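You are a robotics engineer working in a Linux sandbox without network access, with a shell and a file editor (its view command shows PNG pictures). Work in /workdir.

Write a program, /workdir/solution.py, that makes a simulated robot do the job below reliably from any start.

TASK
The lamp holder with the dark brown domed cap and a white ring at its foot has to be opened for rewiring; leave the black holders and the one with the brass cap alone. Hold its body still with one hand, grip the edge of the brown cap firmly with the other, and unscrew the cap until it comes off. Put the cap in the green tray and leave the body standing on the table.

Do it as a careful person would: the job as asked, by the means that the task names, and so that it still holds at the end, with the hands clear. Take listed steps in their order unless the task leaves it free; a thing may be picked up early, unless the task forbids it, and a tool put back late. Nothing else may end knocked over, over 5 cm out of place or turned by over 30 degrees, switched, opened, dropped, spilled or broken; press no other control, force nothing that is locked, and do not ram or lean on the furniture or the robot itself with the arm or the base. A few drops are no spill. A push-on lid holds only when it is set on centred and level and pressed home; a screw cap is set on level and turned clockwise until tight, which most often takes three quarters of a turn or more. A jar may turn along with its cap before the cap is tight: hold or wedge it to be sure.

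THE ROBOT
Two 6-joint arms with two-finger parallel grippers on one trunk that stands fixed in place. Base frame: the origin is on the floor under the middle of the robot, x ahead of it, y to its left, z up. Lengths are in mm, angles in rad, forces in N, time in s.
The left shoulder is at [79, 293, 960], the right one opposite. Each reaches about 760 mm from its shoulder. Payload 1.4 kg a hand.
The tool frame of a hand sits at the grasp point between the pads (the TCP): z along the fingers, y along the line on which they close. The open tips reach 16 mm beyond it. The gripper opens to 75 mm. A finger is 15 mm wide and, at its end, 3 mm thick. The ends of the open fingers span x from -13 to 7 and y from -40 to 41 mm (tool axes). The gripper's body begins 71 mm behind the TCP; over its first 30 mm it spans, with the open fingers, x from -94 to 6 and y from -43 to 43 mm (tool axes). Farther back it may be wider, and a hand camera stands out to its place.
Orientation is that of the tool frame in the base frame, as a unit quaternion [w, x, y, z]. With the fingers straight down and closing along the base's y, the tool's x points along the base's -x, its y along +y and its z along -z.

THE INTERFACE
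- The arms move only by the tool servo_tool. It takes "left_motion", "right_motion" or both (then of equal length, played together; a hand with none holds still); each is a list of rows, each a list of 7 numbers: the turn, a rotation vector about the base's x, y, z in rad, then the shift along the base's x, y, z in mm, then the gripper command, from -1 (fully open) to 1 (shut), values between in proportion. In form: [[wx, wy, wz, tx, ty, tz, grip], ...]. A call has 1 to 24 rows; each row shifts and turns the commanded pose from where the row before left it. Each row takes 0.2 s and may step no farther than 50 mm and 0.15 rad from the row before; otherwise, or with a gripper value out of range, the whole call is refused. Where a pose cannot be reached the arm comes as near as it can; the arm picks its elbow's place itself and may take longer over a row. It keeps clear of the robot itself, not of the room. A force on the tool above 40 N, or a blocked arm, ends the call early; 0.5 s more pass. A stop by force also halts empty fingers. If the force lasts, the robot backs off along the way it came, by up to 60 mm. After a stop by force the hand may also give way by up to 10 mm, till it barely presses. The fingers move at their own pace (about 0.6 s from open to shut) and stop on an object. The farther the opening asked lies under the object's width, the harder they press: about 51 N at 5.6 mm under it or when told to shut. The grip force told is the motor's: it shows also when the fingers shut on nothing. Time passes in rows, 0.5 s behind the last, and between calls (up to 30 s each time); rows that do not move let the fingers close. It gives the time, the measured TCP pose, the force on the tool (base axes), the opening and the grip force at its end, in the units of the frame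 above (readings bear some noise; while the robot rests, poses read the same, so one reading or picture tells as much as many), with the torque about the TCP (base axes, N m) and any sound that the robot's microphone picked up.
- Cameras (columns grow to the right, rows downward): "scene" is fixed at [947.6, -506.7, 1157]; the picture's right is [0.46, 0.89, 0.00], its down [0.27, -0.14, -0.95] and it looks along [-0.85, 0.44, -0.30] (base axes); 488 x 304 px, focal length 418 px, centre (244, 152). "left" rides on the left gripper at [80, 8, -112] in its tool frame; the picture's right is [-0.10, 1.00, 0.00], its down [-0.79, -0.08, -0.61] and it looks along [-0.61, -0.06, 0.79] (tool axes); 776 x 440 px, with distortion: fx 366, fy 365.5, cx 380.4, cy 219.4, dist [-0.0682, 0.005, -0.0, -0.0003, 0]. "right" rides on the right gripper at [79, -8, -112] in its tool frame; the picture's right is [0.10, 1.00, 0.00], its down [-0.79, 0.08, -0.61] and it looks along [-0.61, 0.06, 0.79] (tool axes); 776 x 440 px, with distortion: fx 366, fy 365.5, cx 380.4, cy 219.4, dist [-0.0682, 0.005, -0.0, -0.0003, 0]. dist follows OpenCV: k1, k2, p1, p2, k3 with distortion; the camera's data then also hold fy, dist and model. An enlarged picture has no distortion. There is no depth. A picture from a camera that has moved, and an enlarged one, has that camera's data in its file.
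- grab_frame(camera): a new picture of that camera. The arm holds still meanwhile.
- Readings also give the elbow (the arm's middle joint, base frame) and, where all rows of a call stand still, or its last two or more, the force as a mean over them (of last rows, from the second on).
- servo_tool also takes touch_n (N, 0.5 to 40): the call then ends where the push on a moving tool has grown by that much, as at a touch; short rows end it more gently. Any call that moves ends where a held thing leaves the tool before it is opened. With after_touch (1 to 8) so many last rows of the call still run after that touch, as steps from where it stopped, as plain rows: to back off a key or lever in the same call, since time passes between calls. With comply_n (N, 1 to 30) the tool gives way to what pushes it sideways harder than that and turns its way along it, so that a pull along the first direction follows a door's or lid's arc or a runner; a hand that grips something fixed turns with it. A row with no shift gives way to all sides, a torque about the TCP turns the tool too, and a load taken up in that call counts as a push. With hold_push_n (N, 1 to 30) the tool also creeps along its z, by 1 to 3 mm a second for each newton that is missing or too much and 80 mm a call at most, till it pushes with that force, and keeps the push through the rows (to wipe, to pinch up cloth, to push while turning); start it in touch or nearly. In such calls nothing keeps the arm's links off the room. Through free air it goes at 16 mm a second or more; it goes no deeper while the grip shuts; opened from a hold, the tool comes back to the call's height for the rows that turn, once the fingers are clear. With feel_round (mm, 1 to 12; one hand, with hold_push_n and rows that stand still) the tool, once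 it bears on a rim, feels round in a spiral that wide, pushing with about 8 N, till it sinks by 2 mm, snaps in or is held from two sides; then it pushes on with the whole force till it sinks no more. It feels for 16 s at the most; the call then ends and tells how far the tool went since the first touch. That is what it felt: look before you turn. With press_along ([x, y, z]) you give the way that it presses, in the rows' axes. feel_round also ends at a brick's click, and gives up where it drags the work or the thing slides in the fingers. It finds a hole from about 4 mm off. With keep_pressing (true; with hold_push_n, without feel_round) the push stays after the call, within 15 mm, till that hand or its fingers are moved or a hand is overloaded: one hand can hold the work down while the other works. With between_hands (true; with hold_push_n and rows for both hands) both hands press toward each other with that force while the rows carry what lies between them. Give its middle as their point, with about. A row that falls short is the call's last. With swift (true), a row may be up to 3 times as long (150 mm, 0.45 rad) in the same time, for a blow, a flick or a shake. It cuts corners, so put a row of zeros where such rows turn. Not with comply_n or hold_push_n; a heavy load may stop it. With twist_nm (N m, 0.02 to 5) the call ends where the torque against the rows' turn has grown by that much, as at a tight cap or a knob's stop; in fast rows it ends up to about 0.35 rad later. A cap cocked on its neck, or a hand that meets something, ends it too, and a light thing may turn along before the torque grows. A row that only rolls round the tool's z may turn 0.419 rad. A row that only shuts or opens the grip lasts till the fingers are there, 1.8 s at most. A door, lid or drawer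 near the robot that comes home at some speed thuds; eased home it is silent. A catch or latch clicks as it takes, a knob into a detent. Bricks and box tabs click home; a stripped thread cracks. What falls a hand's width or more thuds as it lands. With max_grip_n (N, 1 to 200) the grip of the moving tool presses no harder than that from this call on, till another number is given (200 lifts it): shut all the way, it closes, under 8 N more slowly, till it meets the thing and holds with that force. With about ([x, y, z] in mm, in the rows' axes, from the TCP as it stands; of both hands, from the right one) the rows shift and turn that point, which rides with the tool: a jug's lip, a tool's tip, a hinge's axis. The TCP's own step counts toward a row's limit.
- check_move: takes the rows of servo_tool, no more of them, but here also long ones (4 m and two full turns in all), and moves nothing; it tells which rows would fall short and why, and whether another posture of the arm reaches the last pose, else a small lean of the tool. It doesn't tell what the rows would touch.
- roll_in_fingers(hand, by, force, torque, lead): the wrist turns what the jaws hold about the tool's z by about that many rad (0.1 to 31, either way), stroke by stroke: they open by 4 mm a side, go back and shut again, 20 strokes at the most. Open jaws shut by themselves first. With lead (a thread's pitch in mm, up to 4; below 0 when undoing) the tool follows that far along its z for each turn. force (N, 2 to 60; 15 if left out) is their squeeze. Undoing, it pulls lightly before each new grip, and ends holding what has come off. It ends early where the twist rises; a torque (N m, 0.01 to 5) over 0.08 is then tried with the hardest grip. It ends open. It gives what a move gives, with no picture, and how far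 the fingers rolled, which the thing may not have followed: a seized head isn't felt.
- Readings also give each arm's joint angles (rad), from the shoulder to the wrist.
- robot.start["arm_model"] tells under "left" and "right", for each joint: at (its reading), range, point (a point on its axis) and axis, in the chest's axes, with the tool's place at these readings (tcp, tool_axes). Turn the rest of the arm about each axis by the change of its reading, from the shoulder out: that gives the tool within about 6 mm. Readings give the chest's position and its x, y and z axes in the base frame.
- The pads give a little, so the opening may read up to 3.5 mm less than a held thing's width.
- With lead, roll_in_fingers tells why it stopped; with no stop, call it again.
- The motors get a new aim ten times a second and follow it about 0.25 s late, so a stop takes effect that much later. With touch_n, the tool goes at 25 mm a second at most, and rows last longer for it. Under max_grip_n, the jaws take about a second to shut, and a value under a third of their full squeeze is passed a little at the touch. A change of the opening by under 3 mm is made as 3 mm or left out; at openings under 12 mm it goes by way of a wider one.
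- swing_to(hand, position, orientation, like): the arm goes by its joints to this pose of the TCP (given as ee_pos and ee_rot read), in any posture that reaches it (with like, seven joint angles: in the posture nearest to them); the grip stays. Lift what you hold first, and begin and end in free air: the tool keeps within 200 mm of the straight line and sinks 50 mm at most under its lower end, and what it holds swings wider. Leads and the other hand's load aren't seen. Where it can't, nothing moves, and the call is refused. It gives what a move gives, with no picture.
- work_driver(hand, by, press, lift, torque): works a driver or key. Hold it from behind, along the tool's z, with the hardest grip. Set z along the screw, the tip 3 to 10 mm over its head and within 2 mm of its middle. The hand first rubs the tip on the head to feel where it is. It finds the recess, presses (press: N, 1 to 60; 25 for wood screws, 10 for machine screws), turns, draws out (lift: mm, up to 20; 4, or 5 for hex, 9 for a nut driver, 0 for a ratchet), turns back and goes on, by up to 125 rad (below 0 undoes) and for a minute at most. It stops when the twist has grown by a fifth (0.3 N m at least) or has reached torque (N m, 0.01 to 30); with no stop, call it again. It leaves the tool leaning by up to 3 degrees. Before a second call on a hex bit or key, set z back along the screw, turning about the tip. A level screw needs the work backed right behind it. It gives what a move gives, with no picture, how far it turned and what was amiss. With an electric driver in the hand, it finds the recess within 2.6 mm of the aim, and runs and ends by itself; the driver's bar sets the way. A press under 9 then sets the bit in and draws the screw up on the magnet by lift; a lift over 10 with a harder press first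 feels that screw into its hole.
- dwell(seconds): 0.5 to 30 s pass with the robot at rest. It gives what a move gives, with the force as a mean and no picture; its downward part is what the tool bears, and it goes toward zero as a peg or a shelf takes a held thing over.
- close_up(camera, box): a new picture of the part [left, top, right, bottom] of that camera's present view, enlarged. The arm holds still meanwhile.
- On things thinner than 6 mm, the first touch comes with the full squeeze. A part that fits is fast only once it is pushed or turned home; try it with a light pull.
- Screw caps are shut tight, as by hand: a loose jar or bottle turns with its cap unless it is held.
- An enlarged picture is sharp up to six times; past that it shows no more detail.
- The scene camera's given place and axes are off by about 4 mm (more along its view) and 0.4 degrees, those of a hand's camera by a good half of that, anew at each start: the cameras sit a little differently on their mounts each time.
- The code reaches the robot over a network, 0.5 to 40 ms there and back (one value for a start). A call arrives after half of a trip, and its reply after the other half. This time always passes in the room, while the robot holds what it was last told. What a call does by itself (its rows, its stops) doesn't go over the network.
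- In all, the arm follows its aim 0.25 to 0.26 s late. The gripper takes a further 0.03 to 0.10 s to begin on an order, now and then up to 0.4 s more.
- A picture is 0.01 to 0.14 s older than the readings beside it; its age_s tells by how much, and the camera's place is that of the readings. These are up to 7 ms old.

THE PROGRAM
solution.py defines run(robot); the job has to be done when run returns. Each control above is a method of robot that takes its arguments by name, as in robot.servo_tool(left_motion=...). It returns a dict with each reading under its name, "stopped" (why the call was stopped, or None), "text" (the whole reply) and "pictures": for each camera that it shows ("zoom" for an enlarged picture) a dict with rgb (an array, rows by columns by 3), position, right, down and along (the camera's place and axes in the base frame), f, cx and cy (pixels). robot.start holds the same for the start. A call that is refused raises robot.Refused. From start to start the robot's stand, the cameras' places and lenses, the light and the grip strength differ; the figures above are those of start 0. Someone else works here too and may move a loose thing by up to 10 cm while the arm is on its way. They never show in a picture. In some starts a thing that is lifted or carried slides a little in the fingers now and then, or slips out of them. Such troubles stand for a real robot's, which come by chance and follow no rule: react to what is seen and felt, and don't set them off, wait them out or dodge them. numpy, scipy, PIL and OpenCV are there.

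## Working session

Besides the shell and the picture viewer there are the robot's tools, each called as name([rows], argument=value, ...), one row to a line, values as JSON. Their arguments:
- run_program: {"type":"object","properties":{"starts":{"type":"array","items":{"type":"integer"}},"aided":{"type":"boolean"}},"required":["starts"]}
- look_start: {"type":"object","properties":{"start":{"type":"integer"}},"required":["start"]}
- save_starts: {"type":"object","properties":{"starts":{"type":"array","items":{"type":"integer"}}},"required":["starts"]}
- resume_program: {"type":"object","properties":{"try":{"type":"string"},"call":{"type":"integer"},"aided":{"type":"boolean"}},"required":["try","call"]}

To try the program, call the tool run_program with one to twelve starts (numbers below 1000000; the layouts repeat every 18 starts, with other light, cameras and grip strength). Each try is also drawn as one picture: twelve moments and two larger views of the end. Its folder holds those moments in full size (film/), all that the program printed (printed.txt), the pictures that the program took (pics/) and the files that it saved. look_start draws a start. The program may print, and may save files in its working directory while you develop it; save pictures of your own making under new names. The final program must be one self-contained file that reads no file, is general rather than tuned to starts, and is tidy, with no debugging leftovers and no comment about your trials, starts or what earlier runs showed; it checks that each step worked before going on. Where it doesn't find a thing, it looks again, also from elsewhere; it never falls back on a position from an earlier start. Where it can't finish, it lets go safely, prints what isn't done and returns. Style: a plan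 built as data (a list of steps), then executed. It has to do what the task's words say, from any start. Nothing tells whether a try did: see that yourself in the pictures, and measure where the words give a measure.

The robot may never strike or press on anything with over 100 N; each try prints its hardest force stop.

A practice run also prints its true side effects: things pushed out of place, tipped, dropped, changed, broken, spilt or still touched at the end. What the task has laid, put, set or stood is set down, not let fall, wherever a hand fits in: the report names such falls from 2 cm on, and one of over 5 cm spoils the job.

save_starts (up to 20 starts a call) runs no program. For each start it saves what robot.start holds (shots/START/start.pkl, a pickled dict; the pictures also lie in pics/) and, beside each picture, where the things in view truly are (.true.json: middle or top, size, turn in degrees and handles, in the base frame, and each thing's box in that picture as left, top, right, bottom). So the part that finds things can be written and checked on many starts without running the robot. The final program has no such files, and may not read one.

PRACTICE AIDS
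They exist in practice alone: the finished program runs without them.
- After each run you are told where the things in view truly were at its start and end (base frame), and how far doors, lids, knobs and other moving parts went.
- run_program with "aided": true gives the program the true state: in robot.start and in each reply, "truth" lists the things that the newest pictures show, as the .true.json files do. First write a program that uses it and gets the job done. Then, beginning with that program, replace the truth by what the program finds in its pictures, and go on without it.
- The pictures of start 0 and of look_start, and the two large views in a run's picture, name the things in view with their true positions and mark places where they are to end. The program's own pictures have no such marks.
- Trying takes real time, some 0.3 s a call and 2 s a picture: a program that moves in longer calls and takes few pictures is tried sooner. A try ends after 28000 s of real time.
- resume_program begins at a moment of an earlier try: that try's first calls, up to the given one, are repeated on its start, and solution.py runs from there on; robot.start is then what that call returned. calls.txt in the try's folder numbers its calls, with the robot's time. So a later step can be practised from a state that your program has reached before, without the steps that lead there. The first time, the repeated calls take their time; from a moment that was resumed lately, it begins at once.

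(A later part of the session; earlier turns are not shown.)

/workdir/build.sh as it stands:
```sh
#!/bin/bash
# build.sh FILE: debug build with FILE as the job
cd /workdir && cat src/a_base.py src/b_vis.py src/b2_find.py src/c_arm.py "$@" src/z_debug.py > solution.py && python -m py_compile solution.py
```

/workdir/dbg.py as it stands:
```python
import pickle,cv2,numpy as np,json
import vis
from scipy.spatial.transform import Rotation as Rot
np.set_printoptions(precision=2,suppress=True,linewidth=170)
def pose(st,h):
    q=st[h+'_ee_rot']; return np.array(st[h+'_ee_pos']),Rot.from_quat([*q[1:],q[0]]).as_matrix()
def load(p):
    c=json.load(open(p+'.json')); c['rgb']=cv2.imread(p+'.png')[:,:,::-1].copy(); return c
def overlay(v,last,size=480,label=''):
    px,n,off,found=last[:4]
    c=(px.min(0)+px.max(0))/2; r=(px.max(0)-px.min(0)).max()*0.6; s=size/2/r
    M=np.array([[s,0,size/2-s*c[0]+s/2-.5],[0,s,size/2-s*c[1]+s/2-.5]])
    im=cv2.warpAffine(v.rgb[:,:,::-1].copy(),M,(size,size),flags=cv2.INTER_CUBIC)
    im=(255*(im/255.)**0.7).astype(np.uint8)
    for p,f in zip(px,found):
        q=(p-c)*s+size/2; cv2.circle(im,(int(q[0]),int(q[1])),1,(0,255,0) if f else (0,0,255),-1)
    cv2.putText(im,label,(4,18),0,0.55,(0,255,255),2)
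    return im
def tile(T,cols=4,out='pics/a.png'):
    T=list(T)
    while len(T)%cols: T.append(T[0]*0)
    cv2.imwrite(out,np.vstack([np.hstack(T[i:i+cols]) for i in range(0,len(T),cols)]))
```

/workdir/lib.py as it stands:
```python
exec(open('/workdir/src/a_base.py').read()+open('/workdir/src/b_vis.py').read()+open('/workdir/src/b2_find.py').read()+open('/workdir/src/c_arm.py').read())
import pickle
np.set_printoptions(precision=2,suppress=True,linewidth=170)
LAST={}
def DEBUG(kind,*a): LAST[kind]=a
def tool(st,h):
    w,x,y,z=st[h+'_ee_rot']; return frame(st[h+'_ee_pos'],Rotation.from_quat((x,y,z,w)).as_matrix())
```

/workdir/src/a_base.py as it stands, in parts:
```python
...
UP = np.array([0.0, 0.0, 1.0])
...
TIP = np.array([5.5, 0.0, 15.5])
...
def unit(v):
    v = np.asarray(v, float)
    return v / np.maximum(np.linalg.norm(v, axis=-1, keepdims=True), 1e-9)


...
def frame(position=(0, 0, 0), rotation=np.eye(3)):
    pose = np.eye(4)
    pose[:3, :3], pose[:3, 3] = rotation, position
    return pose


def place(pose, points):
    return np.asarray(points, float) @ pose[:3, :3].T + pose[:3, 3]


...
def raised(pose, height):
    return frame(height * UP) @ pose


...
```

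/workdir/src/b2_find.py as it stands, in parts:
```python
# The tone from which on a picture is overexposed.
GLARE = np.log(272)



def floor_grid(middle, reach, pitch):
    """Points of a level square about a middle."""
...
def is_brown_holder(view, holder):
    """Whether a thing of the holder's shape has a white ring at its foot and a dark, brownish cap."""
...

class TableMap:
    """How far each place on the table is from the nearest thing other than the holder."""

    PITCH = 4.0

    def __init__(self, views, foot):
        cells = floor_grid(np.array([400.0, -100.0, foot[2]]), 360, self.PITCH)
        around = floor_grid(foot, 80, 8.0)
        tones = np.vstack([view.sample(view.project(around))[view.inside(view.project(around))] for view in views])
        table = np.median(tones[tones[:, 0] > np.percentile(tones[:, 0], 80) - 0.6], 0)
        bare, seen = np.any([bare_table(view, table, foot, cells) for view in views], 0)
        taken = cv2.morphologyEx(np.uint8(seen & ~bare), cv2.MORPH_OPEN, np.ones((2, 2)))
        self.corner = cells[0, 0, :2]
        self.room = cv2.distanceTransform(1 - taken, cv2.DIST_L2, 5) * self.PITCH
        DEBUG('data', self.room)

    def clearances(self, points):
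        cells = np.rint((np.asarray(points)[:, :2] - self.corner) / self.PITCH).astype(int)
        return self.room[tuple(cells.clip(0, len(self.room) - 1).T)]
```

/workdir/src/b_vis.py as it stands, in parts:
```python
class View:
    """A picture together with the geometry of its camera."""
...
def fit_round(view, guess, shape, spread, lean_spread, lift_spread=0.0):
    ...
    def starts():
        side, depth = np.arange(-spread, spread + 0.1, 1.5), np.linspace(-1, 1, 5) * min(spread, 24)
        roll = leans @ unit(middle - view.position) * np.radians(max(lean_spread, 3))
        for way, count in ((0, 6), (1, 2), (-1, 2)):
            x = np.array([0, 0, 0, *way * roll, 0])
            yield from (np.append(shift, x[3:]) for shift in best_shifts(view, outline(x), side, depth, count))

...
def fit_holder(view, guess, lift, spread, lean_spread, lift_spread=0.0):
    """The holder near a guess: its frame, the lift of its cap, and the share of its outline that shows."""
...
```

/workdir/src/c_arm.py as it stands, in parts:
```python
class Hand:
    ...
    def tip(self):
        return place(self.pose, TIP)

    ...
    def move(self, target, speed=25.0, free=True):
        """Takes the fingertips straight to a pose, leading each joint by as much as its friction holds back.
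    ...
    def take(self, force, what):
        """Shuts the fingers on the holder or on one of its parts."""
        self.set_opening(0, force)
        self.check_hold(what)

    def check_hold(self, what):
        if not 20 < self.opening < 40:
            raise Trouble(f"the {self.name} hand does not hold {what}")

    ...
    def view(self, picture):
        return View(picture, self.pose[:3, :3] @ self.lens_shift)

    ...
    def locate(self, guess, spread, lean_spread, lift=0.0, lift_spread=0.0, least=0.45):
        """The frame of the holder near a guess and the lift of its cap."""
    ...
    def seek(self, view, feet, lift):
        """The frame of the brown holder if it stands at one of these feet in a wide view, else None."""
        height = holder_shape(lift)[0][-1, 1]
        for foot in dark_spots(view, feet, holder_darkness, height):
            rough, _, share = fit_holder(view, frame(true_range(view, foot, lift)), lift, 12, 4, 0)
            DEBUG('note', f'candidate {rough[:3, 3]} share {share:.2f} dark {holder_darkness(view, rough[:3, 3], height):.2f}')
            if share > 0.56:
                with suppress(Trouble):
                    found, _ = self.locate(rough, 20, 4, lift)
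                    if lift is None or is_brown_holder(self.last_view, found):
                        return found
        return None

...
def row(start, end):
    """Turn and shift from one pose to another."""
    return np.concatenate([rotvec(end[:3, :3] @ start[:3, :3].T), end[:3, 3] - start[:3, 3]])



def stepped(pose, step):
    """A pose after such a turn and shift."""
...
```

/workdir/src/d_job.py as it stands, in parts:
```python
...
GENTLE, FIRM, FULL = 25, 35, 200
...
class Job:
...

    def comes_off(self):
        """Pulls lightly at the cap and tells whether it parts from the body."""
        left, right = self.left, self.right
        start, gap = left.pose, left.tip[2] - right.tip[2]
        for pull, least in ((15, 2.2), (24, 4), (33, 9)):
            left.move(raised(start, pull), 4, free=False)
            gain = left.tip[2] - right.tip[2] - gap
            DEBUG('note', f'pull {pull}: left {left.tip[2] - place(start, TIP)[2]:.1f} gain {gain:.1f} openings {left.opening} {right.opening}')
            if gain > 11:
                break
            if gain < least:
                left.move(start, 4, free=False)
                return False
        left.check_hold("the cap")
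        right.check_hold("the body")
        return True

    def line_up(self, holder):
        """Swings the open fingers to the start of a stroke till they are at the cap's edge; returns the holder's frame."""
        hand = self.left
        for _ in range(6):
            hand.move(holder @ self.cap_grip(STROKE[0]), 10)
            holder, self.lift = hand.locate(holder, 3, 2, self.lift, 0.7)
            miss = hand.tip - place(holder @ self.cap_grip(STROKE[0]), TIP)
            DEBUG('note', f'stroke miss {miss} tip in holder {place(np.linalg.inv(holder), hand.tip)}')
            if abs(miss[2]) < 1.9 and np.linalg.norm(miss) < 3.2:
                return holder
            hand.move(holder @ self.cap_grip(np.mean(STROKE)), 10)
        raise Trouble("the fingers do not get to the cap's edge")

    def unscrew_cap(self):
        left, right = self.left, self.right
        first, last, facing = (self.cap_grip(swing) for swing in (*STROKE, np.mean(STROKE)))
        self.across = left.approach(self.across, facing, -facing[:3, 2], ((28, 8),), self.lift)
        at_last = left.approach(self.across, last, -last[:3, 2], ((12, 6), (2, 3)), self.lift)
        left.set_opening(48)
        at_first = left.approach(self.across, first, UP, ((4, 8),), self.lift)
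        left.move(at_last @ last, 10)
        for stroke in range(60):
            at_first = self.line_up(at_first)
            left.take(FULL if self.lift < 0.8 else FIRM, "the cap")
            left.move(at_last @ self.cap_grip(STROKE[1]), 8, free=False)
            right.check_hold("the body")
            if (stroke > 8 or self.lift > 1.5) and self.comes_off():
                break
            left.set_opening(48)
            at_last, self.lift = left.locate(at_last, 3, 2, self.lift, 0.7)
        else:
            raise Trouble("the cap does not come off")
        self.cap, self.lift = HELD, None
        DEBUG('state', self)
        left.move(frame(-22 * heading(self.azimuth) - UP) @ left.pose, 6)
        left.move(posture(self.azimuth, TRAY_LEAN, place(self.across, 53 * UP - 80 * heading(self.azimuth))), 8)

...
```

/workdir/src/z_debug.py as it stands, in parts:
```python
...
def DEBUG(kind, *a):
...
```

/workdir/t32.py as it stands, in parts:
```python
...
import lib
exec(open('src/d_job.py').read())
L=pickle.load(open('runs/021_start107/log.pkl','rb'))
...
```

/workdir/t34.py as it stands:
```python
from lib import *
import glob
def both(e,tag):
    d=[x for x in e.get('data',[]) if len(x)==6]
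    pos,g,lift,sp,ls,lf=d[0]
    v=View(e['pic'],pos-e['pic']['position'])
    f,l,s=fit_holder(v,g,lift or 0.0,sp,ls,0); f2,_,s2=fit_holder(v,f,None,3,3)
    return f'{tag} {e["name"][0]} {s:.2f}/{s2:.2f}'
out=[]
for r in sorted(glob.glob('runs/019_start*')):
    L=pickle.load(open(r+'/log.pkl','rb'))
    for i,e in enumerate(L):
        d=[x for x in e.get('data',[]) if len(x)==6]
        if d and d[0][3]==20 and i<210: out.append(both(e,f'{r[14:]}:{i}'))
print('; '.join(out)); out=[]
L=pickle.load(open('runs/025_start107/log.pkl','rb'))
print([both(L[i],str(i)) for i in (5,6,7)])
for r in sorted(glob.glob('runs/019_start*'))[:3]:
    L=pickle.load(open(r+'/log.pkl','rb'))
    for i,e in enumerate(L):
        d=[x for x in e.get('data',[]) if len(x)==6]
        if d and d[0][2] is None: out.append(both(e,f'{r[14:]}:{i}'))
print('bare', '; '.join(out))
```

```bash
cd /workdir && for r in runs/019_start{103,107}; do echo $r; grep -A1 "pull " $r/trace.txt | grep -v '^--' | cut -c1-120 | grep -B3 -A5 -E "gain ([2-9]\.|1[0-9])" | head -24; done; python - <<'E'
import glob,re
import numpy as np
errs=[]
for r in sorted(glob.glob('runs/019_start*')):
    T=open(r+'/trace.txt').read().split('\n')
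    for i,l in enumerate(T):
        if 'pull 12' in l and float(l.split('gain ')[1].split()[0])<1.6:
            e=re.search(r'err \[(.*?)\]',T[i+1]).group(1).split(); errs.append(float(e[2]))
print(len(errs), np.percentile(errs,[0,5,50,95,100]))
E
```

```text
runs/019_start103
   #208 l t195 tip [ 410.3 -182.7  804.4] err [-0.4  1.3 -0.5] 0.3deg F [-4.7, 4.8, 3.4] M [0.02, 0.06, 0.02] op 32.3
[58] pull 12: left 1.4 gain 0.2 openings 32.6 34.3
   #217 l t203 tip [ 410.1 -182.9  803.4] err [-0.8  0.4 -1. ] 0.3deg F [-0.3, 2.1, 2.9] M [0.12, 0.06, -0.04] op 32.6
[60] pull 12: left 6.1 gain 6.1 openings 32.6 34.3
   #226 l t213 tip [ 408.  -180.6  812.8] err [-2.3  2.8 -9.3] 1.4deg F [-0.3, 0.0, -2.0] M [-0.05, -0.03, -0.03] op 32.
[60] pull 18: left 8.7 gain 8.7 openings 32.6 34.3
   #227 l t214 tip [ 410.7 -183.5  803.9] err [ 0.3 -0.1 -0.3] 0.4deg F [-1.2, 0.7, 1.9] M [0.12, 0.09, 0.06] op 32.6
[62] pull 12: left 1.4 gain 0.2 openings 32.0 34.3
   #236 l t222 tip [ 408.9 -187.1  805.8] err [-1.6 -0.7 -0.2] 0.2deg F [-1.1, 2.9, 1.4] M [0.01, 0.02, -0.18] op 32.0
[64] pull 12: left 1.5 gain 0.4 openings 32.3 34.3
   #245 l t230 tip [ 408.1 -185.4  805.1] err [-1.6 -0.  -0.5] 0.5deg F [-2.9, 3.7, 2.0] M [0.04, 0.1, -0.15] op 32.3
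runs/019_start107
   #210 l t197 tip [ 400.9 -204.4  808.9] err [-0.8  0.7 -0.4] 0.3deg F [0.8, -0.9, 0.5] M [0.06, 0.12, -0.04] op 33.3
[58] pull 12: left 1.6 gain 1.2 openings 33.0 34.3
   #219 l t205 tip [ 401.8 -205.   809.5] err [-0.7  0.1 -0.3] 0.3deg F [-0.6, -0.1, 3.2] M [0.12, 0.11, -0.02] op 33.0
[60] pull 12: left 3.3 gain 3.3 openings 33.3 34.3
   #228 l t213 tip [ 401.7 -204.3  808.6] err [-0.8 -0.1 -0.3] 0.1deg F [-2.4, 2.6, 2.6] M [0.05, 0.05, -0.01] op 33.3
[62] pull 12: left 5.3 gain 5.3 openings 33.3 34.3
   #237 l t222 tip [ 401.3 -200.9  815.2] err [ -2.3   4.  -12.2] 1.9deg F [0.5, -0.1, -4.4] M [-0.06, -0.09, 0.03] op 3
[62] pull 18: left 5.8 gain 5.8 openings 33.3 34.3
   #238 l t223 tip [ 403.2 -204.1  809.1] err [-0.4  0.8 -0.3] 0.4deg F [0.8, 0.4, 2.8] M [0.13, 0.08, 0.03] op 33.3
[64] pull 12: left 1.4 gain 0.3 openings 32.0 34.3
   #247 l t232 tip [ 400.9 -207.8  811.1] err [-0.7  0.7 -0.1] 0.2deg F [-0.7, 2.2, 2.4] M [-0.06, 0.05, -0.15] op 32.0
[67] pull 12: left 1.5 gain 0.2 openings 31.6 34.3
   #259 l t243 tip [ 400.8 -206.6  811.1] err [-0.2  0.6 -0.7] 0.2deg F [-1.6, 2.4, 3.3] M [0.02, 0.17, -0.15] op 31.6
181 [-1.6 -1.2 -0.5  0.1  0.6]
```

```bash
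cd /workdir && python t34.py
```

```text
100:6 r 0.72/0.48; 100:14 l 0.74/0.53; 100:15 l 0.76/0.57; 101:5 r 0.78/0.47; 101:14 l 0.69/0.50; 101:15 l 0.75/0.54; 102:5 r 0.81/0.51; 102:14 l 0.69/0.48; 102:15 l 0.67/0.48; 103:5 r 0.76/0.43; 103:14 l 0.83/0.62; 103:15 l 0.81/0.59; 103:131 r 0.77/0.47; 103:135 l 0.81/0.59; 103:136 l 0.82/0.63; 103:158 r 0.79/0.45; 103:166 r 0.79/0.47; 103:175 l 0.79/0.59; 103:176 l 0.81/0.59; 103:198 r 0.80/0.47; 103:202 l 0.46/0.42; 103:208 r 0.80/0.48; 104:5 r 0.81/0.49; 104:14 l 0.81/0.59; 104:15 l 0.81/0.59; 105:5 r 0.78/0.49; 105:14 l 0.68/0.50; 105:15 l 0.72/0.48; 106:5 r 0.83/0.51; 106:14 l 0.75/0.55; 106:15 l 0.78/0.55; 107:5 r 0.76/0.45; 107:14 l 0.82/0.60; 107:15 l 0.80/0.58; 107:135 r 0.75/0.49; 107:139 l 0.49/0.61; 107:140 l 0.84/0.63; 108:6 r 0.78/0.48; 108:14 l 0.73/0.55; 108:15 l 0.82/0.58; 109:5 r 0.77/0.48; 109:14 l 0.80/0.58; 109:15 l 0.77/0.57; 14:5 r 0.81/0.49; 14:14 l 0.75/0.56; 14:15 l 0.74/0.54; 17:5 r 0.79/0.48; 17:14 l 0.71/0.51; 17:15 l 0.74/0.52
['5 l 0.79/0.68', '6 l 0.60/0.81', '7 l 0.61/0.73']
bare 100:69 r 0.42/0.83; 100:70 r 0.40/0.81; 100:71 r 0.45/0.80; 100:72 r 0.53/0.85; 100:73 r 0.56/0.73; 100:74 r 0.50/0.79; 101:66 r 0.47/0.82; 101:67 r 0.46/0.84; 101:68 r 0.50/0.81; 101:69 r 0.54/0.83; 101:70 r 0.52/0.73; 101:71 r 0.56/0.80; 102:66 r 0.47/0.85; 102:67 r 0.45/0.86; 102:68 r 0.50/0.83; 102:69 r 0.58/0.80; 102:70 r 0.38/0.74; 102:71 r 0.55/0.77
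```

```bash
cd /workdir && cp -r src src_bak5 && python - <<'E'
import re
p='src/d_job.py'; s=open(p).read()
old=s[s.index('    def comes_off(self):'):s.index('    def line_up(self, holder):')]
new='''    def comes_off(self):
        """Pulls lightly at the cap, and farther as long as it follows; tells whether it parts from the body."""
        left, right = self.left, self.right
        start, gap = left.pose, left.tip[2] - right.tip[2]

        def parting(pull):
            left.move(raised(start, pull), 4, free=False)
            DEBUG('note', f'pull {pull}: left {left.tip[2] - place(start, TIP)[2]:.1f} gain {left.tip[2] - right.tip[2] - gap:.1f} openings {left.opening} {right.opening}')
            return left.tip[2] - right.tip[2] - gap

        for pull, least in ((15, 2.2), (24, 4), (33, 9), (42, 11)):
            gain = parting(pull)
            if gain > 11:
                left.check_hold("the cap")
                right.check_hold("the body")
                return True
            if gain < least and parting(0) < 2:
                break
        return False

'''
s=s.replace(old,new)
s=s.replace('left.take(FULL if self.lift < 0.8 else FIRM, "the cap")','left.take(FIRM if self.lift > 0.8 and stroke < 24 else FULL, "the cap")')
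open(p,'w').write(s)
p='src/c_arm.py'; s=open(p).read()
s=s.replace('''                    found, _ = self.locate(rough, 20, 4, lift)
                    if lift is None or is_brown_holder(self.last_view, found):
''','''                    found, _ = self.locate(rough, 20, 4, lift, least=0.58)
                    if is_brown_holder(self.last_view, found) and has_cap(self.last_view, found, lift):
''')
s=s.replace('"""The frame of the brown holder if it stands at one of these feet in a wide view, else None."""','"""The frame of the brown holder if it stands with its cap on at one of these feet in a wide view, else None."""')
s=s.replace(''' end[:3, 3] - start[:3, 3]])



def stepped''',''' end[:3, 3] - start[:3, 3]])


def stepped''')
open(p,'w').write(s)
p='src/b2_find.py'; s=open(p).read()
s=s.replace('''class TableMap:''','''def has_cap(view, holder, lift):
    """Whether the outline of the whole holder suits a picture better than that of its bare body."""
    return fit_holder(view, holder, lift, 3, 3)[2] > fit_holder(view, holder, None, 3, 3)[2]


class TableMap:''')
s=s.replace('''GLARE = np.log(272)



''','''GLARE = np.log(272)


''')
open(p,'w').write(s)
E
./build.sh src/d_job.py && echo ok; sed -n '/TROUBLE/p' runs/019_start103/trace.txt; sed -n '/^\[198\]/,/TROUBLE/p' runs/019_start103/trace.txt | cut -c1-170 | head -50
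```

```text
ok
[125] TROUBLE the fingers do not get to the cap's edge
[152] TROUBLE the fingers do not get to the cap's edge
[160] TROUBLE the holder is not where it was seen
[192] TROUBLE the fingers do not get to the cap's edge
[202] TROUBLE the left camera does not find the holder
[229] TROUBLE the fingers do not get to the cap's edge
[256] TROUBLE the fingers do not get to the cap's edge
[286] TROUBLE the fingers do not get to the cap's edge
[198] right sees foot [ 404.9 -156.4  768.3] moved [-9.5  0.4 10.2] axis [-1.4 -4. ] lift 3.09 share 0.80
[198] ring 1.36 0.41 cap 1.11 0.56
   #788 r t744 tip [ 360.1 -169.7  976.4] err [0.1 0.3 1.4] 0.9deg F [-8.1, -2.0, -3.7] M [-0.03, -0.04, -0.08] op 75.1
[199] ==== stand the holder where both hands fit
[199] bench (400, -170, -85) merit 71.42396887468098
[199] ==== hold the body
   #791 r t748 tip [ 404.9 -153.7  883.7] err [ 0.7 -0.5 -0.9] 0.7deg F [0.6, -0.1, 1.9] M [-0.11, 0.01, 0.03] op 55.1
[200] right sees foot [ 403.1 -176.8  763.7] moved [ -1.8 -20.3  -4.6] axis [-3.1 -3.2] lift 3.09 share 0.78
   #793 l t752 tip [396.5 -65.9 868.4] err [ 3.5 -3.6  4.8] 1.3deg F [-6.7, 5.8, 0.3] M [0.01, -0.07, 0.04] op 75.1
[201] candidate [ 402.4 -197.5  759.7] share 0.59 dark 0.48
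[202] left sees foot [ 402.6 -215.3  757.4] moved [  0.2 -17.8  -2.3] axis [-2.2  4.9] lift 3.09 share 0.44
[202] TROUBLE the left camera does not find the holder
```

```bash
cd /workdir && cat ov.py show.py | head -50; sed -n '/^\[158\]/,/TROUBLE/p' runs/019_start103/trace.txt | cut -c1-170 | head -20; python ov.py runs/019_start103 400 159 160 200 202
```

```text
"""ov.py RUN [size] idx...: fits drawn on the pictures"""
import pickle,cv2,numpy as np,sys
from dbg import tile
def over(e,size,label,dots=True):
    rgb=e['pic']['rgb']; H,W=rgb.shape[:2]
    if 'fits' in e:
        px,n,off,found=e['fits'][-1][:4]
        c=(px.min(0)+px.max(0))/2; r=max((px.max(0)-px.min(0)).max()*0.75,40)
    else: px=[];found=[]; c=np.array([W/2,H/2]); r=H*0.6
    s=size/2/r
    M=np.array([[s,0,size/2-s*c[0]+s/2-.5],[0,s,size/2-s*c[1]+s/2-.5]])
    im=cv2.warpAffine(rgb[:,:,::-1].copy(),M,(size,size),flags=cv2.INTER_CUBIC)
    im=(255*(im/255.)**0.65).astype(np.uint8)
    if dots:
      for p,f in zip(px,found):
        q=(p-c)*s+size/2; cv2.circle(im,(int(q[0]),int(q[1])),1,(0,255,0) if f else (0,0,255),-1)
    cv2.putText(im,label,(4,18),0,0.55,(0,255,255),2)
    return im
if __name__=='__main__':
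    L=pickle.load(open(sys.argv[1]+'/log.pkl','rb')); size=int(sys.argv[2])
    idx=list(map(int,sys.argv[3:])) or range(len(L))
    tile([over(L[i],size,f"{i} {L[i]['name']}") for i in idx],min(len(idx),2000//size))
import pickle,cv2,numpy as np,sys
def sheet(ims,cols=3,w=660,out='pics/a.png',gam=0.75):
    T=[]
    for k,im in ims:
        h=int(w*440/776); s=min(w/im.shape[1],h/im.shape[0])
        t=np.zeros((h,w,3),np.uint8); r=cv2.resize(im[:,:,::-1],None,fx=s,fy=s,interpolation=cv2.INTER_AREA if s<1 else cv2.INTER_CUBIC)[:h,:w]
        t[:r.shape[0],:r.shape[1]]=255*(r/255.)**gam
        cv2.putText(t,str(k),(4,18),0,0.6,(0,255,255),2); T.append(t)
    while len(T)%cols: T.append(T[0]*0)
    cv2.imwrite(out,np.vstack([np.hstack(T[i:i+cols]) for i in range(0,len(T),cols)]))
if __name__=='__main__':
    L=pickle.load(open(sys.argv[1]+'/log.pkl','rb'))
    idx=list(map(int,sys.argv[2:])) or range(len(L))
    sheet([(f"{i} {L[i]['name']}",L[i]['pic']['rgb']) for i in idx])
[158] right sees foot [ 414.  -154.9  769.1] moved [-10.5   0.1  11. ] axis [-1.5 -3.9] lift 3.09 share 0.79
[158] ring 1.40 0.48 cap 1.13 0.55
   #635 r t599 tip [ 360.1 -169.5  975.1] err [0.1 0.5 0.1] 0.4deg F [-7.9, -2.2, -4.1] M [0.02, -0.09, -0.06] op 75.1
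[159] ==== stand the holder where both hands fit
[159] bench (400, -170, -85) merit 71.17726704573354
   #638 r t601 tip [ 368.7 -174.7  862.1] err [ 0.8 -0.1  1. ] 0.2deg F [3.5, 1.6, 0.2] M [-0.04, 0.08, -0.1] op 55.1
[160] right sees foot [ 423.2 -159.8  768.3] moved [ 9.2 -4.8 -0.8] axis [-2.5 -4.9] lift 3.09 share 0.44
[160] TROUBLE the holder is not where it was seen
```

```bash
cd /workdir && cat dbg.py | head -20; python ov.py runs/019_start103 450 158 160 200 202; ls -t pics | head -3
```

```text
import pickle,cv2,numpy as np,json
import vis
from scipy.spatial.transform import Rotation as Rot
np.set_printoptions(precision=2,suppress=True,linewidth=170)
def pose(st,h):
    q=st[h+'_ee_rot']; return np.array(st[h+'_ee_pos']),Rot.from_quat([*q[1:],q[0]]).as_matrix()
def load(p):
    c=json.load(open(p+'.json')); c['rgb']=cv2.imread(p+'.png')[:,:,::-1].copy(); return c
def overlay(v,last,size=480,label=''):
    px,n,off,found=last[:4]
    c=(px.min(0)+px.max(0))/2; r=(px.max(0)-px.min(0)).max()*0.6; s=size/2/r
    M=np.array([[s,0,size/2-s*c[0]+s/2-.5],[0,s,size/2-s*c[1]+s/2-.5]])
    im=cv2.warpAffine(v.rgb[:,:,::-1].copy(),M,(size,size),flags=cv2.INTER_CUBIC)
    im=(255*(im/255.)**0.7).astype(np.uint8)
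    for p,f in zip(px,found):
        q=(p-c)*s+size/2; cv2.circle(im,(int(q[0]),int(q[1])),1,(0,255,0) if f else (0,0,255),-1)
    cv2.putText(im,label,(4,18),0,0.55,(0,255,255),2)
    return im
def tile(T,cols=4,out='pics/a.png'):
    T=list(T)
a.png
b.png
m15.png
```

View /workdir/pics/a.png

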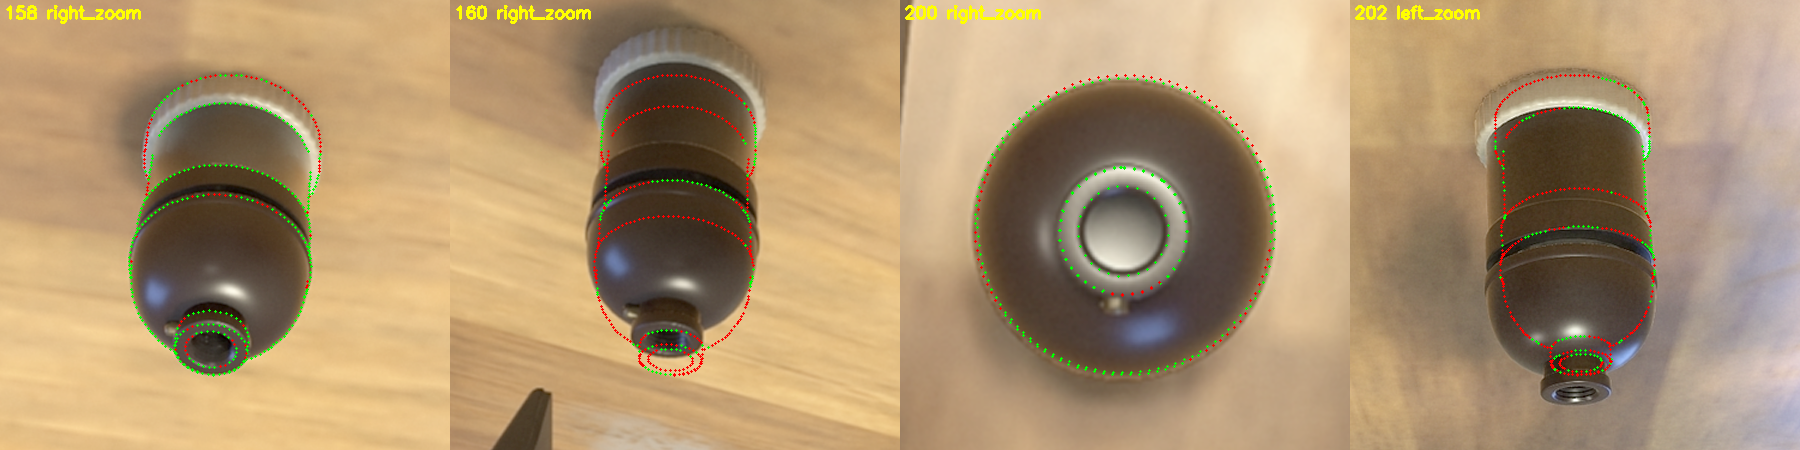

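```bash
cd /workdir && cat > t35.py <<'E'
from lib import *
import time
for r,i in (('019_start103',160),('019_start103',202),('019_start107',139)):
    e=pickle.load(open(f'runs/{r}/log.pkl','rb'))[i]
    pos,g,lift,sp,ls,lf=[x for x in e['data'] if len(x)==6][0]
    v=View(e['pic'],pos-e['pic']['position'])
    sight=unit(place(g,30*UP)-v.position)
    print(r,i,'spread',sp,'axis',np.degrees(g[:2,2]),'range',np.linalg.norm(place(g,30*UP)-v.position))
    for d in (-40,-20,0,20):
      for gg in (g,frame(g[:3,3])):
        t=time.time(); f,l,s=fit_holder(v,frame(d*sight)@gg,lift,sp,ls,0)
        print('  ',d,f'{s:.2f}','depth',round((f[:3,3]-g[:3,3])@sight,1),f[:3,3]-g[:3,3],np.degrees(f[:2,2]),round(time.time()-t,1))
E
python t35.py; cat t19.py
```

```text
019_start103 160 spread 30 axis [-1.45 -3.93] range 217.2950194196304
   -40 0.75 depth -7.8 [ -1.87 -10.6    4.4 ] [-2.22 -3.28] 0.4
   -40 0.75 depth -7.8 [ -1.86 -10.6    4.39] [-2.2  -3.26] 0.3
   -20 0.75 depth -7.8 [ -1.87 -10.6    4.4 ] [-2.23 -3.28] 0.3
   -20 0.75 depth -7.8 [ -1.86 -10.6    4.39] [-2.2  -3.25] 0.3
   0 0.44 depth 5.5 [ 9.18 -4.82 -0.82] [-2.52 -4.87] 1.5
   0 0.75 depth -7.8 [ -1.86 -10.6    4.39] [-2.2  -3.25] 0.3
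   20 0.75 depth -7.8 [ -1.87 -10.59   4.4 ] [-2.22 -3.28] 0.3
   20 0.75 depth -7.8 [ -1.86 -10.6    4.39] [-2.2  -3.25] 0.3
019_start103 202 spread 20 axis [-2.84  5.13] range 291.7792255214741
   -40 0.79 depth -12.3 [-0.39 10.92  5.78] [-2.62  1.22] 0.2
   -40 0.79 depth -12.3 [-0.39 10.94  5.76] [-2.6   1.14] 0.7
   -20 0.46 depth -6.5 [-0.5  5.4  3.7] [-2.44  7.  ] 1.0
   -20 0.79 depth -12.3 [-0.39 10.93  5.75] [-2.6   1.14] 0.2
   0 0.46 depth 12.1 [ -1.85 -12.67  -1.4 ] [-0.43  2.79] 1.0
   0 0.78 depth -12.3 [-0.39 10.91  5.75] [-2.6   1.14] 0.2
   20 0.47 depth 12.3 [ -1.93 -12.92  -1.46] [-0.38  2.89] 1.1
   20 0.79 depth -12.3 [-0.39 10.9   5.74] [-2.6   1.14] 0.2
019_start107 139 spread 20 axis [-3.82  5.94] range 290.1819731525319
   -40 0.82 depth -12.1 [-0.45 11.03  4.98] [-3.73  1.62] 0.3
   -40 0.82 depth -12.1 [-0.45 11.    4.94] [-3.72  1.55] 0.2
   -20 0.51 depth -8.5 [-0.25  7.42  4.39] [-4.11  7.92] 1.1
   -20 0.82 depth -12.0 [-0.45 10.96  4.92] [-3.71  1.54] 0.7
   0 0.49 depth -6.5 [-0.33  5.73  3.14] [-3.83  7.08] 1.1
   0 0.81 depth -11.9 [-0.45 10.89  4.88] [-3.7   1.53] 0.1
   20 0.48 depth -7.1 [-0.18  6.29  3.49] [-4.02  7.26] 1.0
   20 0.81 depth -11.9 [-0.45 10.84  4.85] [-3.69  1.52] 0.2
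"""regression of fit_holder on logged locates"""
from lib import *
import lib,sys,glob,time
from multiprocessing import Pool
cv2.setNumThreads(1)
def one(run):
    L=pickle.load(open(run+'/log.pkl','rb')); out=[]
    for i,e in enumerate(L):
        d=[x for x in e.get('data',[]) if len(x)==6]
        if not d: continue
        pos,guess,lift,sp,ls,lf=d[0]
        n=[x for x in e['notes'] if 'sees foot' in x][0]
        old=float(n.split('share ')[1]); f=lambda k:np.array(n.split(k+' [')[1].split(']')[0].split(),float)
        v=View(e['pic'],pos-e['pic']['position']); t=time.process_time()
        F,l,sh=fit_holder(v,guess,lift,sp,ls,lf)
        out.append((run[5:],i,e['name'],sp,old,sh,F[:3,3]-f('foot'),np.degrees(F[:2,2]),f('axis'),time.process_time()-t))
    return out
if __name__=='__main__':
    R=sum(Pool(2).map(one,sys.argv[1:]),[])
    for r in R:
        if r[5]-r[4]<-0.08 or r[5]<0.55 or (r[2][0]=='r' and r[5]<0.7): print(r[0],r[1],r[2][:1],r[3],f'{r[4]:.2f}->{r[5]:.2f}',r[6],r[8],r[7],f'{r[9]:.1f}s')
    print(len(R),np.mean([r[4] for r in R]),np.mean([r[5] for r in R]),np.mean([r[9] for r in R]))
```

```bash
cd /workdir && python - <<'E'
p='src/b_vis.py'; s=open(p).read()
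old=s[s.index("        roll = leans @ unit(middle"):s.index("            yield from (np.append(shift")]
new='''        roll = unit(leans @ (middle - view.position)) * np.radians(max(lean_spread, 3))
        pitch = np.array([-roll[1], roll[0]])
        for tilt, count in ((0 * roll, 6), (roll, 2), (-roll, 2), (pitch, 2), (-pitch, 2)):
            x = np.array([0, 0, 0, *tilt, 0])
'''
s=s.replace(old,new); open(p,'w').write(s)
p='src/c_arm.py'; s=open(p).read()
s=s.replace("self.locate(rough, 20, 4, lift, least=0.58)","self.locate(frame(rough[:3, 3]), 20, 4, lift, least=0.58)")
open(p,'w').write(s)
E
python t35.py | grep -E "spread|^   0"; time python t19.py runs/019_start{100,101,102,103,104,105} | tail -12; ./build.sh src/d_job.py
```

```text
019_start103 160 spread 30 axis [-1.45 -3.93] range 217.2950194196304
   0 0.75 depth -7.8 [ -1.87 -10.6    4.4 ] [-2.21 -3.28] 1.8
   0 0.75 depth -7.8 [ -1.86 -10.6    4.39] [-2.2  -3.25] 0.3
019_start103 202 spread 20 axis [-2.84  5.13] range 291.7792255214741
   0 0.79 depth -12.3 [-0.39 10.89  5.77] [-2.61  1.23] 1.3
   0 0.78 depth -12.3 [-0.39 10.91  5.75] [-2.6   1.14] 0.2
019_start107 139 spread 20 axis [-3.82  5.94] range 290.1819731525319
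   0 0.82 depth -12.0 [-0.45 10.96  4.94] [-3.73  1.6 ] 1.2
   0 0.81 depth -11.9 [-0.45 10.89  4.88] [-3.7   1.53] 0.2
019_start103 10 r 14 0.68->0.68 [ 0.   -0.03  0.01] [-1.9 -3.8] [-1.9  -3.85] 0.1s
019_start103 168 r 30 0.66->0.66 [0.02 0.03 0.02] [-4.1 -3.9] [-4.06 -3.89] 0.5s
019_start103 171 r 14 0.69->0.69 [-0.05 -0.04 -0.05] [-2.6 -3.2] [-2.64 -3.24] 0.1s
019_start104 10 r 14 0.69->0.69 [-0.04 -0.01  0.03] [-1.1  1.9] [-1.05  1.93] 0.1s
535 0.7688598130841122 0.7723794668338957 0.09679172754018697
real	0m34.302s
user	0m55.211s
sys	0m2.351s
```

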